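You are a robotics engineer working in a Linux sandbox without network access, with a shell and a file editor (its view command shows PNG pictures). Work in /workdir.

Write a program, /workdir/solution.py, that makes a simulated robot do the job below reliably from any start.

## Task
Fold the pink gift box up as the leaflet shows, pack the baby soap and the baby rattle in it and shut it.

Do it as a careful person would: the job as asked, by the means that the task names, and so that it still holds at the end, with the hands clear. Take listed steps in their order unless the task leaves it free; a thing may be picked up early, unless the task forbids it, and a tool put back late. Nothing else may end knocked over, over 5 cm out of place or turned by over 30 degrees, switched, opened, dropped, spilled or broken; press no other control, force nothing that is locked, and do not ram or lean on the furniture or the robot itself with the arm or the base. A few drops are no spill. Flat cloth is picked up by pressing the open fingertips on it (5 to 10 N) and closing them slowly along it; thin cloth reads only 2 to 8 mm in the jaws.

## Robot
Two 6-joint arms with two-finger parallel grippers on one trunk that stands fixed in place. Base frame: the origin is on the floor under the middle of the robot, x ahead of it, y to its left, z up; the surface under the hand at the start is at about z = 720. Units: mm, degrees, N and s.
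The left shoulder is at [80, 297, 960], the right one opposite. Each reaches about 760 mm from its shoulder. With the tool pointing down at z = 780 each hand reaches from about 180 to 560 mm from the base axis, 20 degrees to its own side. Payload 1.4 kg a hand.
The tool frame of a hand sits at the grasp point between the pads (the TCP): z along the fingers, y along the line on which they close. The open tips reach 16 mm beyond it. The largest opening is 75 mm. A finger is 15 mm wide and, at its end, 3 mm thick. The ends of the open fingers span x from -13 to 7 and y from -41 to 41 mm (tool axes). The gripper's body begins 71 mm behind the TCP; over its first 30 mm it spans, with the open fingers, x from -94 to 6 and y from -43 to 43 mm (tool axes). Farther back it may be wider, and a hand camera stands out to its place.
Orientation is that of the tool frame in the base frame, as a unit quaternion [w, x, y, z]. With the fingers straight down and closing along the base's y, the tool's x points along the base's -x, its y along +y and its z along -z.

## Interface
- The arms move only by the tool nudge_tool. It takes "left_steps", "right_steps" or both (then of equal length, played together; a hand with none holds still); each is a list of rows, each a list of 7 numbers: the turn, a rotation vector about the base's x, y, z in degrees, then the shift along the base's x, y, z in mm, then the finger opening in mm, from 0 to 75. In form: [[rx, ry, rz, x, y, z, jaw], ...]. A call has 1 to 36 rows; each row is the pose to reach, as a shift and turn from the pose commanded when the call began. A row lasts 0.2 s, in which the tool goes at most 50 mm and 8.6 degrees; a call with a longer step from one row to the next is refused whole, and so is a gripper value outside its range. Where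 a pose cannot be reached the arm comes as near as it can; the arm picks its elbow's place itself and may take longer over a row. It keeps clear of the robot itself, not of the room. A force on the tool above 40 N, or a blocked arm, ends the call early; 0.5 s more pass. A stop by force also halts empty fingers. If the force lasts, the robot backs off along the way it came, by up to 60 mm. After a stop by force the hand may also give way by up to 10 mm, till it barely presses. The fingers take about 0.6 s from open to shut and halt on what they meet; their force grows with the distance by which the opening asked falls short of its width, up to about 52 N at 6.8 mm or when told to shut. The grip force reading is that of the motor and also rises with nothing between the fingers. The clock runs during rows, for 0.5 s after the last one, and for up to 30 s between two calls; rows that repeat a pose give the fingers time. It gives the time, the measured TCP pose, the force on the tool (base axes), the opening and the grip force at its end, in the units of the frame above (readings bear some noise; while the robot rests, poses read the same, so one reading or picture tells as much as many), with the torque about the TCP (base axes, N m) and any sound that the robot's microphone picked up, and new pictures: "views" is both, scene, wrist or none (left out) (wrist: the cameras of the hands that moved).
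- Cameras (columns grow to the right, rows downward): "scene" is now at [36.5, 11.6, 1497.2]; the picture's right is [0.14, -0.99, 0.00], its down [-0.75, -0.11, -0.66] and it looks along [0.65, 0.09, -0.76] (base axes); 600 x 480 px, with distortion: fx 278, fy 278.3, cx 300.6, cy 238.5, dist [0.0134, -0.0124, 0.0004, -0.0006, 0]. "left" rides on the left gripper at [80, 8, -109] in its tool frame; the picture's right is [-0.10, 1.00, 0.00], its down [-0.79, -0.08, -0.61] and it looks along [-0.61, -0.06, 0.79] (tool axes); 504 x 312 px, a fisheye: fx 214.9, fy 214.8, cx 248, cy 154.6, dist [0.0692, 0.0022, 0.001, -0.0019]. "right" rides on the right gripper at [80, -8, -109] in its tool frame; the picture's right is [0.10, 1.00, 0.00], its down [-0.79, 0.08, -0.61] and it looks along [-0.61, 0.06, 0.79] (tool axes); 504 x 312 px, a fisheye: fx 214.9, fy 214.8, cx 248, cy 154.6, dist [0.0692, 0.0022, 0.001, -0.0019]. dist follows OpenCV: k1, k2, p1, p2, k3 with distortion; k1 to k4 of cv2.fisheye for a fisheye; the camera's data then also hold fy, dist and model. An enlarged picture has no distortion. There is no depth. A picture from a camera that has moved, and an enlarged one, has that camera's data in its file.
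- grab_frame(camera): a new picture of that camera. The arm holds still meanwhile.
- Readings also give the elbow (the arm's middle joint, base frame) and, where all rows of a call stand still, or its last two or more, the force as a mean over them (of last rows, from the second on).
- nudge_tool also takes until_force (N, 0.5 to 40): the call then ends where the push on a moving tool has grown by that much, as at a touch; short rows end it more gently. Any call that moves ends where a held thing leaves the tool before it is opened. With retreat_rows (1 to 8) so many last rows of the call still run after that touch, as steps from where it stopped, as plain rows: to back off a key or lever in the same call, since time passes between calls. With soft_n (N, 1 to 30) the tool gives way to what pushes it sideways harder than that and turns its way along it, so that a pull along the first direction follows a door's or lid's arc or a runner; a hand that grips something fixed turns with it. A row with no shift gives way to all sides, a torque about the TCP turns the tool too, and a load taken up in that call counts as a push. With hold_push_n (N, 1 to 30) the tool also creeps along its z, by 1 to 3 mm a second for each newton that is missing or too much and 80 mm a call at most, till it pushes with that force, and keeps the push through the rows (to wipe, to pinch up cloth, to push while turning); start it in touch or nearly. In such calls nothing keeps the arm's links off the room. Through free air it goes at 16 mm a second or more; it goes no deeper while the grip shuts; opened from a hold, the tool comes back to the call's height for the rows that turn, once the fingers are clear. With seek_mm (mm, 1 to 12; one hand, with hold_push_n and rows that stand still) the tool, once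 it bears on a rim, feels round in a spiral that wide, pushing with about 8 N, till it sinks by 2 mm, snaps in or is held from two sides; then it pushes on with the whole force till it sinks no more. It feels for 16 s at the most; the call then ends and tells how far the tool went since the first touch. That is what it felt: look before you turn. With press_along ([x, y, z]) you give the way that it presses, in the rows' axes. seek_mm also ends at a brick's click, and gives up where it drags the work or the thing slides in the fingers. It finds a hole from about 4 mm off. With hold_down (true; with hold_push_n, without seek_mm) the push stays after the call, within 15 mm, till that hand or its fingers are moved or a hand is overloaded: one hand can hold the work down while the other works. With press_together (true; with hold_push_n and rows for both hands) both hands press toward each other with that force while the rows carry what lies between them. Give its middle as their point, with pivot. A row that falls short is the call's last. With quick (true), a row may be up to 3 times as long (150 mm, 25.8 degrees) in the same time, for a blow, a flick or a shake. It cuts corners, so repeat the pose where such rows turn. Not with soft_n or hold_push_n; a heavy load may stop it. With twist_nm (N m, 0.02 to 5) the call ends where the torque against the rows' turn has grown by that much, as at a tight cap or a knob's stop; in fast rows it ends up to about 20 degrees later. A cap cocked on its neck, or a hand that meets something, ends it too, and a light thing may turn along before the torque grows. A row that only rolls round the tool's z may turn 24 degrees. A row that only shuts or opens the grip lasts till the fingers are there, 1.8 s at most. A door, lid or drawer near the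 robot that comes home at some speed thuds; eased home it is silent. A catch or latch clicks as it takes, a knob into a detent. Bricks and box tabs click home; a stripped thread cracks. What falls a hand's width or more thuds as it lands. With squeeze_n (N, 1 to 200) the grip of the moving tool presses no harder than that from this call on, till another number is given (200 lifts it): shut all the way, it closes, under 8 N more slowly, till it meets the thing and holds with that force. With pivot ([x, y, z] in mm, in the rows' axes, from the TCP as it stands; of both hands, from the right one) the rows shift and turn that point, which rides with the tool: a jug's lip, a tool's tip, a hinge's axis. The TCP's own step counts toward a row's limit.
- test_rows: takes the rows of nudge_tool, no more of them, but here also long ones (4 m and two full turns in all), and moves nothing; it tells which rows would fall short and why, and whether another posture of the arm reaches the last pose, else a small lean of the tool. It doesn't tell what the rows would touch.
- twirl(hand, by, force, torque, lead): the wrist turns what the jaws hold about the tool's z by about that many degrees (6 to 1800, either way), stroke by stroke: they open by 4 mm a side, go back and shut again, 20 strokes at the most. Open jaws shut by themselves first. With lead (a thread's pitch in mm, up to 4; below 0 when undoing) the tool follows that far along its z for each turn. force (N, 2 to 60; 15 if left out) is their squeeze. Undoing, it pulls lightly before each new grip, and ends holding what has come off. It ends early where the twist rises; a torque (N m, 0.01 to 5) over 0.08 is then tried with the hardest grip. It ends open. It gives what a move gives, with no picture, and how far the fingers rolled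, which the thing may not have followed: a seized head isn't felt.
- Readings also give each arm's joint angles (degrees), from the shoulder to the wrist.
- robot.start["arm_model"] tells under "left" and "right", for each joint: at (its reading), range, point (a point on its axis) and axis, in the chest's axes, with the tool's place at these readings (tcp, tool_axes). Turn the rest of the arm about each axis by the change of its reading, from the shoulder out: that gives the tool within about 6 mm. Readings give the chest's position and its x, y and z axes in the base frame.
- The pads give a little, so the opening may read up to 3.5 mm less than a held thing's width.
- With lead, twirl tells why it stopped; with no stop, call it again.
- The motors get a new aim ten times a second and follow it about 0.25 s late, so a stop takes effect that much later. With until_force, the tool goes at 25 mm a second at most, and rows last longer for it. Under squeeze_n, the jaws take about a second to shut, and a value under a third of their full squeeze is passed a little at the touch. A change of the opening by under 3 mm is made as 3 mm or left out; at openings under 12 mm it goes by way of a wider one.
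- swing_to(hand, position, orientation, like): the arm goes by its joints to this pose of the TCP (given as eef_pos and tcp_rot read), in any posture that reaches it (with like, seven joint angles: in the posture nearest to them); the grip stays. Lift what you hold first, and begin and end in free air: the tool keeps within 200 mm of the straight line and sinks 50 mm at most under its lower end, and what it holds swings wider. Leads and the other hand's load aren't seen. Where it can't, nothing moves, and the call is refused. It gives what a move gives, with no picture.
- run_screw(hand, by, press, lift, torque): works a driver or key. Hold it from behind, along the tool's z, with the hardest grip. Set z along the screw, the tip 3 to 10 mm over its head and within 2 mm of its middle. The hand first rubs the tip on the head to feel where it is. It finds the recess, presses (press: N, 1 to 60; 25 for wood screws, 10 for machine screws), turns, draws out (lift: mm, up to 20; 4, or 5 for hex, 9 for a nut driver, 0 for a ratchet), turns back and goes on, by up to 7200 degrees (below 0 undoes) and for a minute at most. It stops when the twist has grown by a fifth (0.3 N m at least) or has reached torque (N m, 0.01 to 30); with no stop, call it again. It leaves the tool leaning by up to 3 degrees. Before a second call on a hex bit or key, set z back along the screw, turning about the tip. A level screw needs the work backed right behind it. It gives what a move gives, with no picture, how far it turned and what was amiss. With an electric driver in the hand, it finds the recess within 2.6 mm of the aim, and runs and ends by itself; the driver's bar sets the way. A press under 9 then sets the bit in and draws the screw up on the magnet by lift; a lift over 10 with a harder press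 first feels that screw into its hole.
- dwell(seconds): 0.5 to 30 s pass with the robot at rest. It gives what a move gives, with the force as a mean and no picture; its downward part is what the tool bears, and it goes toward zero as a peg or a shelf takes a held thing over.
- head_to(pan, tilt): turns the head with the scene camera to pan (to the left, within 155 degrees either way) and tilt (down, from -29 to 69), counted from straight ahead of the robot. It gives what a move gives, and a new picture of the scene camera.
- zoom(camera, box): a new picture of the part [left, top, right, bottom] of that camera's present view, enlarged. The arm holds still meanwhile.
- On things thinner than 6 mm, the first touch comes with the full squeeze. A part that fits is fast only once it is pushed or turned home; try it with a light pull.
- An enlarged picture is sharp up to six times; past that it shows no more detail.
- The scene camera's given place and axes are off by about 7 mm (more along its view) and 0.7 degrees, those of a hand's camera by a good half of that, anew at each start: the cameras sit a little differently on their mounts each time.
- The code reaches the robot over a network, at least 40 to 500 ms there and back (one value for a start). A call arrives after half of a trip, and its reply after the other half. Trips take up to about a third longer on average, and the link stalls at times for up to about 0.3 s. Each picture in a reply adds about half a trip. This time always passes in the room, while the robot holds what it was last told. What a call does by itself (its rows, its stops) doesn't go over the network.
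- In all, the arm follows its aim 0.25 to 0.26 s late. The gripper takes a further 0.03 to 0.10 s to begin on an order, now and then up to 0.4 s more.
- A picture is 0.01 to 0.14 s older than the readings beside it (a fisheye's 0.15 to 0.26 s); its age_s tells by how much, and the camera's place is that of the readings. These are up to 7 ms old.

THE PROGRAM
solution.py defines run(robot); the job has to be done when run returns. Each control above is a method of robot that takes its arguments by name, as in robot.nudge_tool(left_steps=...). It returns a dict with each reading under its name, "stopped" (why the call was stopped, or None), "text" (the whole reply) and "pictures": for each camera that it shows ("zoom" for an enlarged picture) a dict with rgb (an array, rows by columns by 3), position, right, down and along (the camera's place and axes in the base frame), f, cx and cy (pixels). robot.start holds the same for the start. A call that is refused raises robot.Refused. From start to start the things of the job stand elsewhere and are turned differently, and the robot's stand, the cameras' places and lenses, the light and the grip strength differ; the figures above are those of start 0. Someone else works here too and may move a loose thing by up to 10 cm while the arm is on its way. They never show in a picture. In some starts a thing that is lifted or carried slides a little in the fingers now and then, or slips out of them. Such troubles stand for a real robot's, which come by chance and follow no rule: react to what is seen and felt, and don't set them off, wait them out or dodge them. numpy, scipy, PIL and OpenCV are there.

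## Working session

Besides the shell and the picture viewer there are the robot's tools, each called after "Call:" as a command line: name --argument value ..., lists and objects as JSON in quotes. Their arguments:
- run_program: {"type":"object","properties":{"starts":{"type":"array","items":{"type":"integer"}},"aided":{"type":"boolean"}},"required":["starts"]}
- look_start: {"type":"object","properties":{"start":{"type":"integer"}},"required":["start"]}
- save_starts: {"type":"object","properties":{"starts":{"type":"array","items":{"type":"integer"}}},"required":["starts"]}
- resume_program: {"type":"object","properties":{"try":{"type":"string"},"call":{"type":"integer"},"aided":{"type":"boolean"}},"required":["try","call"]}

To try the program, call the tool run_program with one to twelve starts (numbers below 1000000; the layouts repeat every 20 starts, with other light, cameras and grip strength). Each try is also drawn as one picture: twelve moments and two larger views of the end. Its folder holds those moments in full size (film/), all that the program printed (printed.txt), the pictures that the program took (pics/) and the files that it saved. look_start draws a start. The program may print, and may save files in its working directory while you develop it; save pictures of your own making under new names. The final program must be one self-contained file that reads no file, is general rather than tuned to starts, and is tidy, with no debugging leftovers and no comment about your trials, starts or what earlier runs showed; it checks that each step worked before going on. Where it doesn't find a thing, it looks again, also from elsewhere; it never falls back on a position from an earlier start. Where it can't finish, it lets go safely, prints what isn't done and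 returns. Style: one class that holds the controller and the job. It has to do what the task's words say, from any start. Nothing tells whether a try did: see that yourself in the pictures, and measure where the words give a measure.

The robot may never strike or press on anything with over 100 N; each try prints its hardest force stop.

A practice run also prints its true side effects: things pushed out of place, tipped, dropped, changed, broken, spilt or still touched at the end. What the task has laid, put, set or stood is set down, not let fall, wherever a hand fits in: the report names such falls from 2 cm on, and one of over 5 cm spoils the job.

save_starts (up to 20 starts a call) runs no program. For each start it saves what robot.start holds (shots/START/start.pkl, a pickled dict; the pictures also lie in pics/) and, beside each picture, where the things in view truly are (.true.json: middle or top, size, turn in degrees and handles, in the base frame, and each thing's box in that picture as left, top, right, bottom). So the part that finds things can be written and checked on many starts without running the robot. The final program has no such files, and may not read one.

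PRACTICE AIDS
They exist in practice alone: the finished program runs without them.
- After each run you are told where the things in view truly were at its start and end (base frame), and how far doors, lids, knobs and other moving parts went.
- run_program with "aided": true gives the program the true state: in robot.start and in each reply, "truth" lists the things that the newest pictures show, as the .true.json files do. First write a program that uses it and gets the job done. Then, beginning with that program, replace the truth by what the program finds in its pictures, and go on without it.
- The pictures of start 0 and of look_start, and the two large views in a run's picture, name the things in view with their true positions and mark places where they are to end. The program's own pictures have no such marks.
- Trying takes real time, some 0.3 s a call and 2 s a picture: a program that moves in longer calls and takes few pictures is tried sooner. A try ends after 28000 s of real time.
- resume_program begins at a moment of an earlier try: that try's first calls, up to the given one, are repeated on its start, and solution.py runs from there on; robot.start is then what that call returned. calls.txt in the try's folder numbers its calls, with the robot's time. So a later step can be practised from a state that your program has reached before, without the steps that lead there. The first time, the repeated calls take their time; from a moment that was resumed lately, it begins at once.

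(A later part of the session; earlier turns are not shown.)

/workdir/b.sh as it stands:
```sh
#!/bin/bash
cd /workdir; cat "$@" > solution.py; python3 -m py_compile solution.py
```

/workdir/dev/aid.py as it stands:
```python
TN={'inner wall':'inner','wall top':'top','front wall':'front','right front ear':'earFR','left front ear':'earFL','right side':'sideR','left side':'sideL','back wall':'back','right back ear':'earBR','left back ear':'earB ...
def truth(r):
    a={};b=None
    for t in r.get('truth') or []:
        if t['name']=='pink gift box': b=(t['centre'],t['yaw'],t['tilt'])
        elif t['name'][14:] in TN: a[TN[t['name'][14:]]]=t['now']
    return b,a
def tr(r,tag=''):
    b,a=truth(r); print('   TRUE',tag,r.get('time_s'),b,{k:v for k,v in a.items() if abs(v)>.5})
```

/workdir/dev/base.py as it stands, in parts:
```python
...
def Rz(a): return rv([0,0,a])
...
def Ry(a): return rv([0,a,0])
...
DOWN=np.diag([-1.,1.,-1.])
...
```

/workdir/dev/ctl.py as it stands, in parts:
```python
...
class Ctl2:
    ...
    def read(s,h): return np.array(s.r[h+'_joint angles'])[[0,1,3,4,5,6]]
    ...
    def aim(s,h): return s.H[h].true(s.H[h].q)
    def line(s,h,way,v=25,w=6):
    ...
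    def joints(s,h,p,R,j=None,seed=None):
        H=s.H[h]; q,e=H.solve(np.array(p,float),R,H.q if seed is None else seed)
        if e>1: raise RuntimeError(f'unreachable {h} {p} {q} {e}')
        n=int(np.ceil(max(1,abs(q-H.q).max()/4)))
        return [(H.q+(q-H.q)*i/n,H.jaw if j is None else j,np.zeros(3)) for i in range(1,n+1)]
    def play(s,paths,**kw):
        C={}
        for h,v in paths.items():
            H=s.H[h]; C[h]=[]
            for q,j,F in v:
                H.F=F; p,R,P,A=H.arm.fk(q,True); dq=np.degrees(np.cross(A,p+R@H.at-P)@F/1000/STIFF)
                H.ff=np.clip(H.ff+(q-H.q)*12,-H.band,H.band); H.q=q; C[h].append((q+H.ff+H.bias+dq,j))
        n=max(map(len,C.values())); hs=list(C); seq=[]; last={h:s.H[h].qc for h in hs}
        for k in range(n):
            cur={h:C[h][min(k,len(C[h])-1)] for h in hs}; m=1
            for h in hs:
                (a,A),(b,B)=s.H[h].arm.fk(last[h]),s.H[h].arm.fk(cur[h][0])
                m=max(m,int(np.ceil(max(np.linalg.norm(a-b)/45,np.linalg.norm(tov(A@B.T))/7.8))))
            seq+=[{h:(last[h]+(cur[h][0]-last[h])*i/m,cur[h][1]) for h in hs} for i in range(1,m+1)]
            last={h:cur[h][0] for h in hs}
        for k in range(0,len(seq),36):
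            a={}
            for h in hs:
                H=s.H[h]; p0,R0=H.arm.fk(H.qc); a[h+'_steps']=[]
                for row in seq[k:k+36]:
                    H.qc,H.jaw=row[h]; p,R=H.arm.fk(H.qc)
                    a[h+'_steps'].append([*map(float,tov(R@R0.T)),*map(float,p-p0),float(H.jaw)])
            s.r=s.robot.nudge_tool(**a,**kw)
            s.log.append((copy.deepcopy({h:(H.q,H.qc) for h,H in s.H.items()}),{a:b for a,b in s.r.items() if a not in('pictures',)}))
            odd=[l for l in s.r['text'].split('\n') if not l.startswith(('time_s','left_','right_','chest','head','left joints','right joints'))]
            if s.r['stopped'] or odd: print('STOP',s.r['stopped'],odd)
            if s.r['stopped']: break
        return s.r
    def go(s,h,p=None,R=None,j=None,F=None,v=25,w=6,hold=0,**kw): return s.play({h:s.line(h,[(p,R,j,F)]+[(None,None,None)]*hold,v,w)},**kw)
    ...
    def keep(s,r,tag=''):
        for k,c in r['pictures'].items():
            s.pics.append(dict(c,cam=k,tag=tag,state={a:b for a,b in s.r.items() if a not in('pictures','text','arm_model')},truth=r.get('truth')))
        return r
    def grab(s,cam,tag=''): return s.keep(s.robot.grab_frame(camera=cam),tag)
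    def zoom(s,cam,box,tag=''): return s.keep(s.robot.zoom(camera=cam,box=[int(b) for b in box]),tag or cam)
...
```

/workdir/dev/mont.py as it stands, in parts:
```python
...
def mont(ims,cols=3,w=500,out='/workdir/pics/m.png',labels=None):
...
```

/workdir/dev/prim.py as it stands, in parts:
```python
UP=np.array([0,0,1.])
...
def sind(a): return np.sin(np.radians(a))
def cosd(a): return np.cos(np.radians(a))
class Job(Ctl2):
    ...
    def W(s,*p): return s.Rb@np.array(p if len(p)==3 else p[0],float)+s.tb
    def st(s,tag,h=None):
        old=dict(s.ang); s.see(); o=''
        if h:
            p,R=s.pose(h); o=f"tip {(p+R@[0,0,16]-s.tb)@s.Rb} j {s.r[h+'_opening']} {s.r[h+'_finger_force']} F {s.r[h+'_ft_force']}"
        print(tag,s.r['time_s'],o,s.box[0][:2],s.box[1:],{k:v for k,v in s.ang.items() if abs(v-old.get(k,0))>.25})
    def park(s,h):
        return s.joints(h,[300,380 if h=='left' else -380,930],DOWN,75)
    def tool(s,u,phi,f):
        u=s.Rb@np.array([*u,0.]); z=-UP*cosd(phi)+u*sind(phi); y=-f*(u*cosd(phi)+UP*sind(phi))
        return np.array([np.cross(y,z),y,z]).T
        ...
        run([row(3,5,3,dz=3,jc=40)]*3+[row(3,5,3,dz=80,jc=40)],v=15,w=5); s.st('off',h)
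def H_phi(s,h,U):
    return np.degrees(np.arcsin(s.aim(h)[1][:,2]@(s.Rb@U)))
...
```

Call:
run_program --starts '[0]' --aided true

```text
start 0: the program crashed; ended at 142 s after 61 calls; force stops 0; side effects: gift box right side is still touched; picture: runs/016_start0/film.png
truly, at the start (base frame, mm): pink gift box middle [429.0, 115.0, 721.0], turned 178.0 degrees; baby soap middle [547.0, 313.0, 729.0], turned 113.0 degrees; pink gift box inside top [429.0, 113.0, 723.0], turned 178.0 degrees; baby rattle middle [533.0, -309.0, 729.0], turned 130.0 degrees; pink gift box inner wall middle [434.0, 268.0, 721.0], turned to -0.0 degrees (shut 90.0, open 0.0); pink gift box wall top middle [433.0, 238.0, 721.0], turned to -0.0 degrees (shut 90.0, open 0.0); pink gift box front wall middle [432.0, 208.0, 721.0], turned to -0.0 degrees (shut 90.0, open 0.0); pink gift box right front ear middle [319.0, 211.0, 721.0], turned to -0.0 degrees (shut 90.0, open 0.0); pink gift box left front ear middle [545.0, 204.0, 721.0], turned to -0.0 degrees (shut 90.0, open 0.0); pink gift box right side middle [316.0, 119.0, 721.0], turned to -0.0 degrees (shut 90.0, open 0.0); pink gift box left side middle [542.0, 112.0, 721.0], turned to -0.0 degrees (shut 90.0, open 0.0); pink gift box back wall middle [426.0, 22.0, 721.0], turned to -0.0 degrees (shut 90.0, open 0.0); pink gift box right back ear middle [313.0, 26.0, 721.0], turned to 0.0 degrees (shut 90.0, open 0.0); pink gift box left back ear middle [539.0, 19.0, 721.0], turned to 0.0 degrees (shut 90.0, open 0.0); pink gift box lid middle [423.0, -66.0, 721.0], turned to -0.0 degrees (shut 90.0, open 0.0); pink gift box right lid wing middle [321.0, -66.0, 721.0], turned to 0.0 degrees (shut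 90.0, open 0.0)
truly, at the end (base frame, mm): pink gift box middle [398.0, 92.0, 721.0], turned 179.0 degrees; baby soap middle [547.0, 313.0, 729.0], turned 113.0 degrees; pink gift box inside top [398.0, 91.0, 723.0], turned 179.0 degrees; baby rattle middle [533.0, -309.0, 729.0], turned 130.0 degrees; pink gift box right side middle [329.0, 94.0, 741.0], turned to 133.7 degrees (shut 90.0, open 0.0); pink gift box right front ear middle [331.0, 186.0, 741.0], turned to -0.8 degrees (shut 90.0, open 0.0); pink gift box right back ear middle [327.0, 1.0, 741.0], turned to -0.8 degrees (shut 90.0, open 0.0); pink gift box front wall middle [399.0, 186.0, 722.0], turned to 0.0 degrees (shut 90.0, open 0.0); pink gift box back wall middle [396.0, -1.0, 722.0], turned to 0.0 degrees (shut 90.0, open 0.0); pink gift box wall top middle [400.0, 216.0, 722.0], turned to -0.0 degrees (shut 90.0, open 0.0); pink gift box inner wall middle [401.0, 245.0, 722.0], turned to -0.0 degrees (shut 90.0, open 0.0); pink gift box left side middle [511.0, 90.0, 722.0], turned to 0.0 degrees (shut 90.0, open 0.0); pink gift box right lid wing middle [292.0, -90.0, 722.0], turned to 0.0 degrees (shut 90.0, open 0.0); pink gift box left front ear middle [512.0, 183.0, 722.0], turned to 0.0 degrees (shut 90.0, open 0.0); pink gift box lid middle [394.0, -89.0, 722.0], turned to -0.0 degrees (shut 90.0, open 0.0); pink gift box left back ear middle [509.0, -2.0, 722.0], turned to 0.0 degrees (shut 90.0, open 0.0)
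truly, parts that move: pink gift box inner wall turns from 90 (shut) to 0 (open) degrees: -0 at the start, -0 to -0 on the way, -0 at the end; pink gift box wall top turns from 90 (shut) to 0 (open) degrees: -0 at the start, -0 to -0 on the way, -0 at the end; pink gift box front wall turns from 90 (shut) to 0 (open) degrees: -0 at the start, -0 to 0.1 on the way, 0 at the end; pink gift box right front ear turns from 90 (shut) to 0 (open) degrees: -0 at the start, -0.8 to -0 on the way, -0.8 at the end; pink gift box left front ear turns from 90 (shut) to 0 (open) degrees: -0 at the start, -0 to -0 on the way, 0 at the end; pink gift box right side turns from 90 (shut) to 0 (open) degrees: -0 at the start, -0 to 133.7 on the way, 133.7 at the end; pink gift box left side turns from 90 (shut) to 0 (open) degrees: -0 at the start, -0 to -0 on the way, 0 at the end; pink gift box back wall turns from 90 (shut) to 0 (open) degrees: -0 at the start, -0 to -0 on the way, 0 at the end
 [391.0, 93.0] (179.0, 0) {'sideR': 77.5}
('  phi', 22, 'a', 23) 116.9 tip [ 78.7 -10.2   7.9] j 33.5 0.1 F [-2.9, 0.8, 22.7] [391.0, 93.0] (179.0, 0) {'sideR': 95.5}
('  phi', 30, 'a', 24) 118.2 tip [72.7 -9.4  7. ] j 23.8 0.1 F [-2.8, 1.2, 22.3] [391.0, 93.0] (179.0, 0) {'sideR': 112.4}
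('  phi', 34, 'a', 25) 119.3 tip [68.5 -9.2  5. ] j 14.8 1.3 F [-3.6, 1.7, 22.5] [391.0, 93.0] (179.0, 0) {'sideR': 130.4}
('  phi', 34, 'a', 25) 120.2 tip [ 75.5 -10.2   2.6] j 5.5 4.1 F [-4.6, 1.8, 21.6] [391.0, 93.0] (179.0, 0) {'earFR': -0.8, 'sideR': 132.3, 'earBR': -0.8}
('  phi', 34, 'a', 14) 121.8 tip [79.6 -8.4  2. ] j 2.7 12.2 F [2.8, -0.7, 18.8] [391.0, 93.0] (179.0, 0) {'sideR': 126.7}
('shut', 25) 124.5 tip [82.9 -9.   5. ] j 2.7 12.6 F [3.4, -0.9, 9.5] [391.0, 93.0] (179.0, 0) {'sideR': 115.2}
rest 128.4 tip [ 90.1 -12.5   9.2] j 70.2 0.0 F [3.3, -2.4, -1.5] [393.0, 93.0] (179.0, 0) {'sideR': 70.1}
('shut', 35) 132.8 tip [80.3 -8.2  5.9] j 2.7 12.6 F [-0.4, 0.6, 11.8] [396.0, 93.0] (179.0, 0) {'sideR': 124.8}
rest 137.1 tip [ 86.4 -12.2  10.5] j 70.2 0.1 F [1.2, -0.8, -1.2] [394.0, 93.0] (179.0, 0) {'sideR': 70.1}
('shut', 45) 141.8 tip [78.2 -7.7  4.8] j 2.3 28.1 F [-2.3, 1.3, 13.5] [398.0, 92.0] (179.0, 0) {'sideR': 133.6}
Traceback (most recent call last):
  File "solution.py", line 243, in run
    try: job(s,robot)
         ~~~^^^^^^^^^
  File "solution.py", line 248, in job
    s.pinch('left',(86.5,-10),(1,0),53.3,1,'sideR')
    ~~~~~~~^^^^^^^^^^^^^^^^^^^^^^^^^^^^^^^^^^^^^^^^
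  File "solution.py", line 236, in pinch
    run([row(3,end,3,jc=0,F=[0,0,-4]),row(3,5,3,jc=0),row(3,5,3,dz=3,jc=0,F=[0,0,0]),row(3,5,3,dz=3,jc=70),row(3,5,3,dz=3,jc=70)],v=15,w=5); s.st('rest',h)
    ~~~^^^^^^^^^^^^^^^^^^^^^^^^^^^^^^^^^^^^^^^^^^^^^^^^^^^^^^^^^^^^^^^^^^^^^^^^^^^^^^^^^^^^^^^^^^^^^^^^^^^^^^^^^^^^^^^^^^^^^^^^^^^^^^^^^^^^
  File "solution.py", line 214, in run
    def run(rows,v=6,w=4,**kw): s.play({h:s.line(h,rows,v,w)},**kw)
                                          ~~~~~~^^^^^^^^^^^^
  File "solution.py", line 121, in line
    if e>1: raise RuntimeError(f'unreachable {h} {p} {q} {e}')
            ^^^^^^^^^^^^^^^^^^^^^^^^^^^^^^^^^^^^^^^^^^^^^^^^^^
RuntimeError: unreachable left [324.5 103.3 735.8] [ 32.7  75.7  56.   90.   68.2 -66.6] 1.9426780842574911
```

```bash
cd /workdir; head -32 $(ls -d runs/* | tail -1)/printed.txt | cut -c1-170
```

```text
press 10.6 tip [2.4 2.4 1.7] j 74.9 0.1 F [1.5, -0.3, 19.3] [429.0, 115.0] (178.0, 0) {}
('F', 3) 12.1 tip [4.4 4.1 1.6] j 74.9 0.0 F [3.3, 3.1, 20.0] [429.0, 115.0] (178.0, 0) {}
('F', 6) 13.6 tip [6.3 3.7 1.5] j 74.9 0.0 F [5.8, 2.4, 19.2] [429.0, 115.0] (178.0, 0) {}
('F', 9) 14.8 tip [9.2 3.7 1.2] j 74.9 0.1 F [7.4, 3.3, 18.3] [429.0, 115.0] (178.0, 0) {}
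drag 17.4 tip [6.4 6.  3.4] j 74.9 0.0 F [8.2, 2.1, 14.5] [421.0, 112.0] (178.0, 0) {}
drag 18.9 tip [8.  5.9 3.2] j 74.9 0.1 F [8.4, 2.4, 14.1] [410.0, 106.0] (179.0, 0) {}
drag 20.4 tip [8.5 6.9 3.3] j 74.9 0.2 F [7.6, 2.2, 13.4] [397.0, 101.0] (179.0, 0) {}
drag 22.1 tip [8.9 7.6 3.3] j 74.9 0.1 F [9.2, 0.9, 13.4] [386.0, 96.0] (179.0, 0) {}
up 26.6 tip [ 5.4  7.9 63.5] j 74.9 0.0 F [0.8, -0.9, -1.6] [385.0, 95.0] (180.0, 0) {}
sq 43.4 tip [105.6 -14.1   1.3] j 68.2 10.6 F [0.3, -1.8, 23.3] [383.0, 95.0] (180.0, 0) {}
('  phi', 6, 'a', 16) 44.7 tip [105.2 -13.2   5.6] j 67.9 8.4 F [-3.1, 0.3, 23.5] [383.0, 95.0] (180.0, 0) {'sideR': 10.1}
('  phi', 14, 'a', 16) 46.5 tip [102.6 -12.8  10.6] j 66.7 12.3 F [-4.1, 1.7, 23.6] [383.0, 95.0] (180.0, 0) {'sideR': 21.3}
('  phi', 22, 'a', 17) 48.4 tip [103.  -12.3  13.7] j 58.9 6.4 F [-2.7, -0.1, 21.9] [383.0, 95.0] (180.0, 0) {'sideR': 30.5}
('  phi', 22, 'a', 11) 49.3 tip [108.8 -11.6  12.6] j 53.4 7.5 F [2.3, -1.5, 27.5] [384.0, 95.0] (180.0, 0) {'sideR': 27.9}
open 54.2 tip [124.3 -13.    9. ] j 74.9 0.1 F [2.0, -1.4, -2.2] [386.0, 95.0] (179.0, 0) {'sideR': 9.1}
sq 66.1 tip [105.8 -10.8   1.3] j 67.5 12.4 F [-2.0, -1.1, 25.9] [386.0, 95.0] (179.0, 0) {}
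('  phi', 6, 'a', 15) 67.4 tip [105.5 -11.    5.6] j 66.7 7.9 F [-3.8, 0.6, 24.9] [386.0, 95.0] (179.0, 0) {'sideR': 19.7}
('  phi', 14, 'a', 15) 69.2 tip [102.4 -10.1  10.6] j 65.1 9.8 F [-3.2, 1.2, 24.6] [386.0, 95.0] (179.0, 0) {'sideR': 31.0}
('  phi', 22, 'a', 16) 71.2 tip [103.2 -10.5  13.6] j 57.3 5.0 F [-2.8, 2.5, 22.6] [387.0, 94.0] (179.0, 0) {'sideR': 38.9}
('  phi', 30, 'a', 10) 72.6 tip [106.1 -10.2  14.8] j 49.9 4.1 F [-3.0, 0.3, 22.3] [389.0, 94.0] (179.0, 0) {'sideR': 43.0}
('  phi', 34, 'a', 2) 73.7 tip [105.1 -10.5  15.1] j 49.1 12.5 F [-4.8, 2.0, 23.6] [389.0, 94.0] (179.0, 0) {'sideR': 46.1}
open 79.2 tip [129.  -14.7   9.8] j 74.9 0.1 F [2.9, -1.5, -2.8] [388.0, 94.0] (179.0, 0) {'sideR': 21.7}
sq 91.1 tip [101.2 -10.3   1.6] j 67.1 9.0 F [-0.8, -1.4, 23.9] [387.0, 94.0] (179.0, 0) {'sideR': 22.2}
('  phi', 6, 'a', 19) 92.9 tip [100.2 -10.    6. ] j 65.1 8.1 F [-2.2, -0.2, 24.4] [387.0, 94.0] (179.0, 0) {'sideR': 34.2}
('  phi', 14, 'a', 19) 94.7 tip [98.6 -9.6  9.8] j 61.6 7.9 F [-3.0, 0.8, 24.0] [387.0, 94.0] (179.0, 0) {'sideR': 46.2}
('  phi', 22, 'a', 18) 96.0 tip [96.6 -9.2 12.8] j 56.2 7.2 F [-2.1, 1.2, 23.2] [387.0, 94.0] (179.0, 0) {'sideR': 56.6}
('  phi', 30, 'a', 16) 97.3 tip [100.3  -7.9  13.8] j 48.0 3.1 F [-3.9, 1.0, 23.7] [391.0, 94.0] (179.0, 0) {'sideR': 61.0}
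('  phi', 34, 'a', 7) 98.4 tip [101.8  -8.7  14.3] j 44.9 12.3 F [-3.7, 2.3, 22.9] [393.0, 93.0] (179.0, 0) {'sideR': 62.9}
('  phi', 34, 'a', 4) 99.4 tip [102.7  -7.   14.2] j 44.9 13.1 F [-2.2, 3.8, 23.3] [393.0, 93.0] (179.0, 0) {}
open 104.9 tip [129.  -14.5   9.7] j 74.9 0.0 F [2.4, -2.4, -2.5] [393.0, 93.0] (179.0, 0) {'sideR': 33.0}
sq 113.0 tip [ 96.1 -11.1   1.4] j 60.1 6.1 F [-0.8, 0.3, 22.0] [392.0, 93.0] (179.0, 0) {'sideR': 41.3}
('  phi', 6, 'a', 21) 114.4 tip [ 91.2 -10.8   4.9] j 52.6 0.2 F [-2.3, 1.2, 23.2] [391.0, 93.0] (179.0, 0) {'sideR': 58.8}
```

```bash
cd /workdir
python3 - <<'E'
s=open('dev/prim.py').read()
i=s.index("    def tool("); k=s.index("def H_phi")
s=s[:i]+'''    def tool(s,u,phi,f,pitch=0):
        u=s.Rb@np.array([*u,0.]); z=-UP*cosd(phi)+u*sind(phi); y=-f*(u*cosd(phi)+UP*sind(phi))
        return np.array([np.cross(y,z),y,z]).T@Ry(-pitch)
    def drag(s,h,at,goal,yaw,R,N=15):
        P=s.W(*at,3); R=s.Rb@R; H=s.H[h]; H.at=np.array([0,0,16.]); R0=s.Rb
        s.play({h:s.joints(h,P+UP*70,R,75)}); s.go(h,P+UP*26,v=15); s.go(h,P+UP*16,v=3); s.go(h,F=[0,0,-N])
        Rg=Rz(yaw); Pg=Rg@[*at,3]+[*goal,720]; d=(Pg-P)/np.linalg.norm(Pg-P)
        s.go(h,F=d*8-UP*N); s.go(h,Pg+UP*16+d*5,Rg@R0.T@R,v=6,w=3,hold=1)
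        s.go(h,F=[0,0,0]); s.go(h,s.aim(h)[0]+UP*60,v=15); s.st('dragged')
    def hold(s,h,x,y,R,j=75,N=18):
        H=s.H[h]; H.at=np.array([6.5,0,16.]); P=s.W(x,y,3)-R@H.at
        s.play({h:s.joints(h,P+UP*90,R,j)}); s.play({h:s.line(h,[(P+UP*10,R,j)],20)+[]}); s.go(h,P,v=3); s.go(h,F=[0,0,-N])
    def lift(s,h,d=90):
        s.go(h,F=[0,0,0]); s.go(h,s.aim(h)[0]+UP*d,v=20)
    def pinch(s,h,c,u,L,f,N=22,top=20):
        H=s.H[h]; c=np.array([*c,3.]); U=np.array([*u,0.])
        def row(a,phi,j,dz=0,jc=None,F=None):
            R=s.tool(u,phi,f); return (s.W(c-U*a)+UP*dz-R@[0,f*(j/2+.6),16],R,j if jc is None else jc,F)
        def run(rows,v=6,w=4,**kw): s.play({h:s.line(h,rows,v,w)},**kw)
        a=76.2-L-4
        s.play({h:s.joints(h,*row(a,-2.2,75,70)[:3])})
        H.at=np.array([0,-f*10,16.])
        run([row(a,-2.2,75,10)],v=20); run([row(a,-2.2,75),row(a,-2.2,75,F=[0,0,-8])],v=3)
        j=a+L-1.2
        run([row(a,-2.2,j,jc=j-3)]*2+[row(a-1,-2.2,j-1,jc=j-3,F=[0,0,-N])]+[row(a-1,-2.2,j-1,jc=j-12)]*2,squeeze_n=12); s.st('sq',h)
        j=s.r[h+'_opening']; a=j+1.2-L; H.at=np.array([0,f*j/2,16.])
        run([row(a,top,j-2,jc=j-8)]); s.st('lift',h)
        run([row(a,top,j,F=[0,0,-4],jc=j-8),row(a,top,j,dz=6,jc=j-8,F=[0,0,0]),row(a,top,75,dz=8),row(a,0,75,dz=60)],w=6,v=10); s.st('open',h)
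    def sweep(s,h,c,u,L,f,name,end=165,pitch=25,P=4):
        H=s.H[h]; c=np.array([*c,1.5]); U=np.array([*u,0.]); R=s.tool(u,0,f,pitch); H.at=np.array([6.5,f*3,16.]); Uw=s.Rb@U
        def row(uu,z,F=0): return (s.W(c+U*uu+UP*z)-R@H.at,R,0,-Uw*F)
        def run(rows,v=6,w=4,**kw): s.play({h:s.line(h,rows,v,w)},**kw)
        t0=s.ang[name]; ov=L*sind(t0)-1
        s.play({h:s.joints(h,*row(L+8,60)[:3])}); run([row(L+8,10)],v=15); run([row(L+7,-.5)],v=3); s.st('down',h)
        run([row(L*cosd(t0)+1,-.5),row(L*cosd(t0)+1,-.5,P)],v=3); s.st('push',h)
        for ts in ((15,20,25,30),(40,50,60),(70,80,90)):
            run([row(L*cosd(t)+1,L*sind(t)-1.5-ov-max(0,t-45)*.2,P*min(1,(110-t)/50)) for t in ts]); s.st(ts[-1],h)
        r=L-ov-9
        for ts in ((100,110,120),(130,140,150),(158,end)):
            run([row(r*cosd(t)+1.5*sind(t),r*sind(t)-1.5*cosd(t),P*.4*sind(t)) for t in ts]); s.st(ts[-1],h)
        s.grab(h)
        run([row(r*cosd(t)+1.5*sind(t),r*sind(t)-1.5*cosd(t)) for t in (150,130,110,90)]+[row(15,r+5),row(15,90)],v=10); s.st('rest',h)
'''+s[k:]
open('dev/prim.py','w').write(s)
s=open('dev/ctl.py').read()
s=s.replace("if s.r['stopped'] or odd: print('STOP',s.r['stopped'],odd)","if s.r['stopped'] or odd: print('STOP',s.r['stopped'],odd)\n            if 'out of reach' in s.r['text']: raise RuntimeError('short')")
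open('dev/ctl.py','w').write(s)
E
cat > dev/e7.py <<'E'
def job(s,robot):
    s.keep(robot.head_to(pan=0,tilt=62)); s.play({'right':s.park('right')})
    s.drag('left',(0,0),(375,90),180,Rz(180)@DOWN)
    for sx,name in ((1,'sideR'),(-1,'sideL')):
        s.pinch('left',(86.5*sx,-30),(sx,0),53.3,sx)
        s.play({'left':s.joints('left',s.W(140*sx,-120,120),s.tool((sx,0),0,sx,25),0)})
        s.hold('right',-22*sx,52,s.tool((1,0),0,-1,25),j=65)
        s.sweep('left',(86.5*sx,-50),(sx,0),53.3,sx,name)
        s.lift('right'); s.play({'right':s.park('right')}); s.st('free')
    s.play({'left':s.park('left')}); s.zoom('scene',[170,170,430,378]); s.st('end')
E
./b.sh dev/base.py dev/ctl.py dev/aid.py dev/prim.py dev/e7.py
cat > dev/dry.py <<'E'
# offline dry run of solution.py: kinematic fake robot
import pickle,sys,numpy as np
src=open('/workdir/solution.py').read(); G={}; exec(src,G)
S=pickle.load(open('/workdir/shots/0/start.pkl','rb'))
class Fake:
    def __init__(s):
        s.start=dict(S); s.n=0
        s.start['truth']=[dict(name='pink gift box',centre=[float(a) for a in sys.argv[1:3]]+[721],yaw=float(sys.argv[3]),tilt=0)]+[dict(name='pink gift box '+k,now=9.) for k in G['TN']]
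        s.start['stopped']=None; s.start['text']=''; s.start['left_opening']=s.start['right_opening']=67.
    def __getattr__(s,k):
        def f(**kw): s.n+=1; return dict(s.start,pictures={})
        return f
G['Job'].st=lambda *a,**k:None; G['Job'].dump=lambda s:None
r=Fake(); G['run'](r); print('ok',r.n)
E
python3 dev/dry.py 375 90 180
```

```text
STOP None ['']
STOP None ['']
STOP None ['']
STOP None ['']
STOP None ['']<string>:206: RuntimeWarning: invalid value encountered in divide
numpy/linalg/_linalg.py:2431: RuntimeWarning: invalid value encountered in det
  r = _umath_linalg.det(a, signature=signature)
Traceback (most recent call last):
  File "/workdir/dev/dry.py", line 14, in <module>
    r=Fake(); G['run'](r); print('ok',r.n)
              ~~~~~~~~^^^
  File "<string>", line 246, in run
  File "<string>", line 250, in job
  File "<string>", line 207, in drag
  File "<string>", line 159, in go
  File "<string>", line 142, in play
  File "<string>", line 5, in tov
  File "scipy/spatial/transform/_rotation.pyx", line 1159, in scipy.spatial.transform._rotation.Rotation.from_matrix
numpy.linalg.LinAlgError: SVD did not converge
```

```bash
cd /workdir; sed -i "s/s.start\['text'\]=''/s.start['text']='time_s'/" dev/dry.py; python3 dev/dry.py 376 90 180 2>&1 | tail -3
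```

```text
ok 64
```

Call:
run_program --starts '[0]' --aided true

```text
start 0: the program ran to its end; ended at 158 s after 64 calls; force stops 0; side effects: none; picture: runs/017_start0/film.png
truly, at the start (base frame, mm): pink gift box middle [429.0, 115.0, 721.0], turned 178.0 degrees; baby soap middle [547.0, 313.0, 729.0], turned 113.0 degrees; pink gift box inside top [429.0, 113.0, 723.0], turned 178.0 degrees; baby rattle middle [533.0, -309.0, 729.0], turned 130.0 degrees; pink gift box inner wall middle [434.0, 268.0, 721.0], turned to -0.0 degrees (shut 90.0, open 0.0); pink gift box wall top middle [433.0, 238.0, 721.0], turned to -0.0 degrees (shut 90.0, open 0.0); pink gift box front wall middle [432.0, 208.0, 721.0], turned to -0.0 degrees (shut 90.0, open 0.0); pink gift box right front ear middle [319.0, 211.0, 721.0], turned to -0.0 degrees (shut 90.0, open 0.0); pink gift box left front ear middle [545.0, 204.0, 721.0], turned to -0.0 degrees (shut 90.0, open 0.0); pink gift box right side middle [316.0, 119.0, 721.0], turned to -0.0 degrees (shut 90.0, open 0.0); pink gift box left side middle [542.0, 112.0, 721.0], turned to -0.0 degrees (shut 90.0, open 0.0); pink gift box back wall middle [426.0, 22.0, 721.0], turned to -0.0 degrees (shut 90.0, open 0.0); pink gift box right back ear middle [313.0, 26.0, 721.0], turned to 0.0 degrees (shut 90.0, open 0.0); pink gift box left back ear middle [539.0, 19.0, 721.0], turned to 0.0 degrees (shut 90.0, open 0.0); pink gift box lid middle [423.0, -66.0, 721.0], turned to -0.0 degrees (shut 90.0, open 0.0); pink gift box right lid wing middle [321.0, -66.0, 721.0], turned to 0.0 degrees (shut 90.0, open 0.0)
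truly, at the end (base frame, mm): pink gift box middle [373.0, 94.0, 722.0], turned -178.0 degrees; baby soap middle [547.0, 313.0, 729.0], turned 113.0 degrees; pink gift box inside top [373.0, 93.0, 723.0], turned -178.0 degrees; baby rattle middle [533.0, -309.0, 729.0], turned 130.0 degrees; pink gift box inner wall middle [369.0, 247.0, 722.0], turned to -0.0 degrees (shut 90.0, open 0.0); pink gift box wall top middle [370.0, 217.0, 722.0], turned to -0.0 degrees (shut 90.0, open 0.0); pink gift box right front ear middle [258.0, 184.0, 722.0], turned to 0.0 degrees (shut 90.0, open 0.0); pink gift box front wall middle [371.0, 188.0, 722.0], turned to 0.0 degrees (shut 90.0, open 0.0); pink gift box lid flap middle [380.0, -170.0, 721.0], turned to 0.0 degrees (shut 90.0, open 0.0); pink gift box left front ear middle [471.0, 190.0, 744.0], turned to 0.0 degrees (shut 90.0, open 0.0); pink gift box right lid wing middle [277.0, -93.0, 722.0], turned to 0.0 degrees (shut 90.0, open 0.0); pink gift box right side middle [260.0, 91.0, 722.0], turned to 0.0 degrees (shut 90.0, open 0.0); pink gift box lid middle [378.0, -87.0, 722.0], turned to -0.0 degrees (shut 90.0, open 0.0); pink gift box left side middle [474.0, 97.0, 744.0], turned to 58.0 degrees (shut 90.0, open 0.0); screwdriver middle [680.0, -419.0, 731.0], turned 84.0 degrees; pink gift box left lid wing middle [480.0, -87.0, 722.0], turned to 0.0 degrees (shut 90.0, open 0.0)
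truly, parts that move: pink gift box inner wall turns from 90 (shut) to 0 (open) degrees: -0 at the start, -0 to -0 on the way, -0 at the end; pink gift box wall top turns from 90 (shut) to 0 (open) degrees: -0 at the start, -0 to -0 on the way, -0 at the end; pink gift box front wall turns from 90 (shut) to 0 (open) degrees: -0 at the start, -0 to -0 on the way, 0 at the end; pink gift box right front ear turns from 90 (shut) to 0 (open) degrees: -0 at the start, -0 to -0 on the way, 0 at the end; pink gift box left front ear turns from 90 (shut) to 0 (open) degrees: -0 at the start, -0 to -0 on the way, 0 at the end; pink gift box right side turns from 90 (shut) to 0 (open) degrees: -0 at the start, -0 to 0.2 on the way, 0 at the end; pink gift box left side turns from 90 (shut) to 0 (open) degrees: -0 at the start, -0 to 109.5 on the way, 58 at the end; pink gift box back wall turns from 90 (shut) to 0 (open) degrees: -0 at the start, -0 to -0 on the way, 0 at the end
0] (-180.0, 0) {}
sq 36.9 tip [106.3 -35.1   1.3] j 67.9 8.1 F [-1.4, -1.8, 24.0] [375.0, 94.0] (-179.0, 0) {}
lift 39.5 tip [ 98.7 -32.2  12.3] j 60.1 0.1 F [-3.4, 1.6, 23.2] [375.0, 94.0] (-179.0, 0) {}
open 44.4 tip [111.1 -30.4  63.4] j 74.9 0.0 F [1.8, -1.7, -0.8] [375.0, 94.0] (-179.0, 0) {}
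down 62.2 tip [154.8 -49.4   3.9] j 0.0 0.1 F [-2.1, 2.3, 13.3] [375.0, 94.0] (-179.0, 0) {}
push 64.1 tip [152.3 -49.6   3.8] j 0.0 0.1 F [-9.1, 3.9, 11.9] [375.0, 94.0] (-179.0, 0) {}
30 66.2 tip [104.9 -29.8  41. ] j 0.0 0.0 F [-1.5, -0.7, -3.4] [375.0, 94.0] (-179.0, 0) {}
60 68.1 tip [ 87.6 -34.9  53.2] j 0.0 0.0 F [-2.2, 0.5, 1.0] [375.0, 94.0] (-179.0, 0) {}
90 70.0 tip [ 78.  -42.   48.4] j 0.0 0.0 F [-2.6, 0.5, 1.1] [375.0, 94.0] (-179.0, 0) {}
120 72.0 tip [ 57.3 -43.1  44.5] j 0.0 0.1 F [-3.3, 0.8, 0.8] [375.0, 94.0] (-179.0, 0) {}
150 73.8 tip [ 50.7 -39.   36.7] j 0.0 0.0 F [-8.9, 6.2, 11.7] [375.0, 94.0] (-179.0, 0) {}
165 75.1 tip [ 51.6 -35.9  34.6] j 0.0 0.0 F [-12.8, 12.1, 21.3] [376.0, 94.0] (-179.0, 0) {}
rest 78.9 tip [100.8 -44.   96.6] j 0.0 0.0 F [-0.2, 0.5, -2.4] [376.0, 93.0] (-179.0, 0) {}
free 87.9  [376.0, 93.0] (-179.0, 0) {}
sq 105.0 tip [-105.2  -28.3   -0.6] j 66.7 9.1 F [-1.2, 0.3, 19.8] [376.0, 93.0] (-179.0, 0) {}
lift 107.1 tip [-99.3 -29.5  12.7] j 64.7 7.5 F [2.4, -0.8, 19.3] [376.0, 93.0] (-179.0, 0) {'sideL': 27.8}
open 112.0 tip [-120.8  -28.    63.8] j 74.9 0.0 F [-5.8, 2.7, 1.4] [374.0, 93.0] (-179.0, 0) {'sideL': 8.6}
down 129.2 tip [-147.5  -42.2    3.5] j 0.0 0.1 F [0.1, 0.8, 4.0] [374.0, 93.0] (-179.0, 0) {}
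push 131.0 tip [-141.6  -41.7    4.5] j 0.0 0.0 F [9.4, -0.6, -0.5] [374.0, 93.0] (-179.0, 0) {}
30 132.5 tip [-135.8  -41.7   18.7] j 0.0 0.0 F [9.0, -1.9, -2.4] [374.0, 93.0] (-179.0, 0) {'sideL': 25.2}
60 134.4 tip [-121.2  -41.9   38.3] j 0.0 0.0 F [8.5, -0.5, -0.3] [373.0, 94.0] (-179.0, 0) {'sideL': 52.2}
90 136.3 tip [-109.   -40.5   46.6] j 0.0 0.0 F [8.1, 0.1, -0.4] [373.0, 94.0] (-178.0, 0) {'sideL': 69.0}
120 138.2 tip [-95.  -41.1  49.8] j 0.0 0.1 F [8.3, 0.6, 2.4] [373.0, 94.0] (-178.0, 0) {'sideL': 84.1}
150 140.1 tip [-79.8 -40.3  37.5] j 0.0 0.0 F [4.0, 0.6, 4.0] [373.0, 94.0] (-178.0, 0) {'sideL': 105.4}
165 141.2 tip [-79.9 -39.6  25.4] j 0.0 0.1 F [2.8, 0.4, 5.6] [373.0, 94.0] (-178.0, 0) {'sideL': 109.2}
rest 145.2 tip [-105.3  -44.5   92.6] j 0.0 0.0 F [-1.1, 0.6, -2.6] [373.0, 94.0] (-178.0, 0) {'sideL': 58.0}
free 154.3  [373.0, 94.0] (-178.0, 0) {}
end 157.9  [373.0, 94.0] (-178.0, 0) {}
```

```bash
cd /workdir; ls runs/017_start0/film runs/017_start0/pics; python3 - <<'E'
import sys,glob,cv2; sys.path.insert(0,'dev'); from mont import mont
f=sorted(glob.glob('runs/017_start0/film/*.png')); p=sorted(glob.glob('runs/017_start0/pics/*left.png'))[1:]
mont([cv2.imread(x) for x in [f[4],f[5],f[10]]+p+sorted(glob.glob('runs/017_start0/pics/*zoom.png'))],3,600)
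E
```

```text
runs/017_start0/film:
00_0s.png
01_6s.png
02_19s.png
03_37s.png
04_51s.png
05_64s.png
06_82s.png
07_94s.png
08_112s.png
09_126s.png
10_145s.png
11_158s.png

runs/017_start0/pics:
000_left.json
000_left.png
000_right.json
000_right.png
000_scene.json
000_scene.png
001_scene.json
001_scene.png
043_left.json
043_left.png
077_left.json
077_left.png
085_zoom.json
085_zoom.png
```

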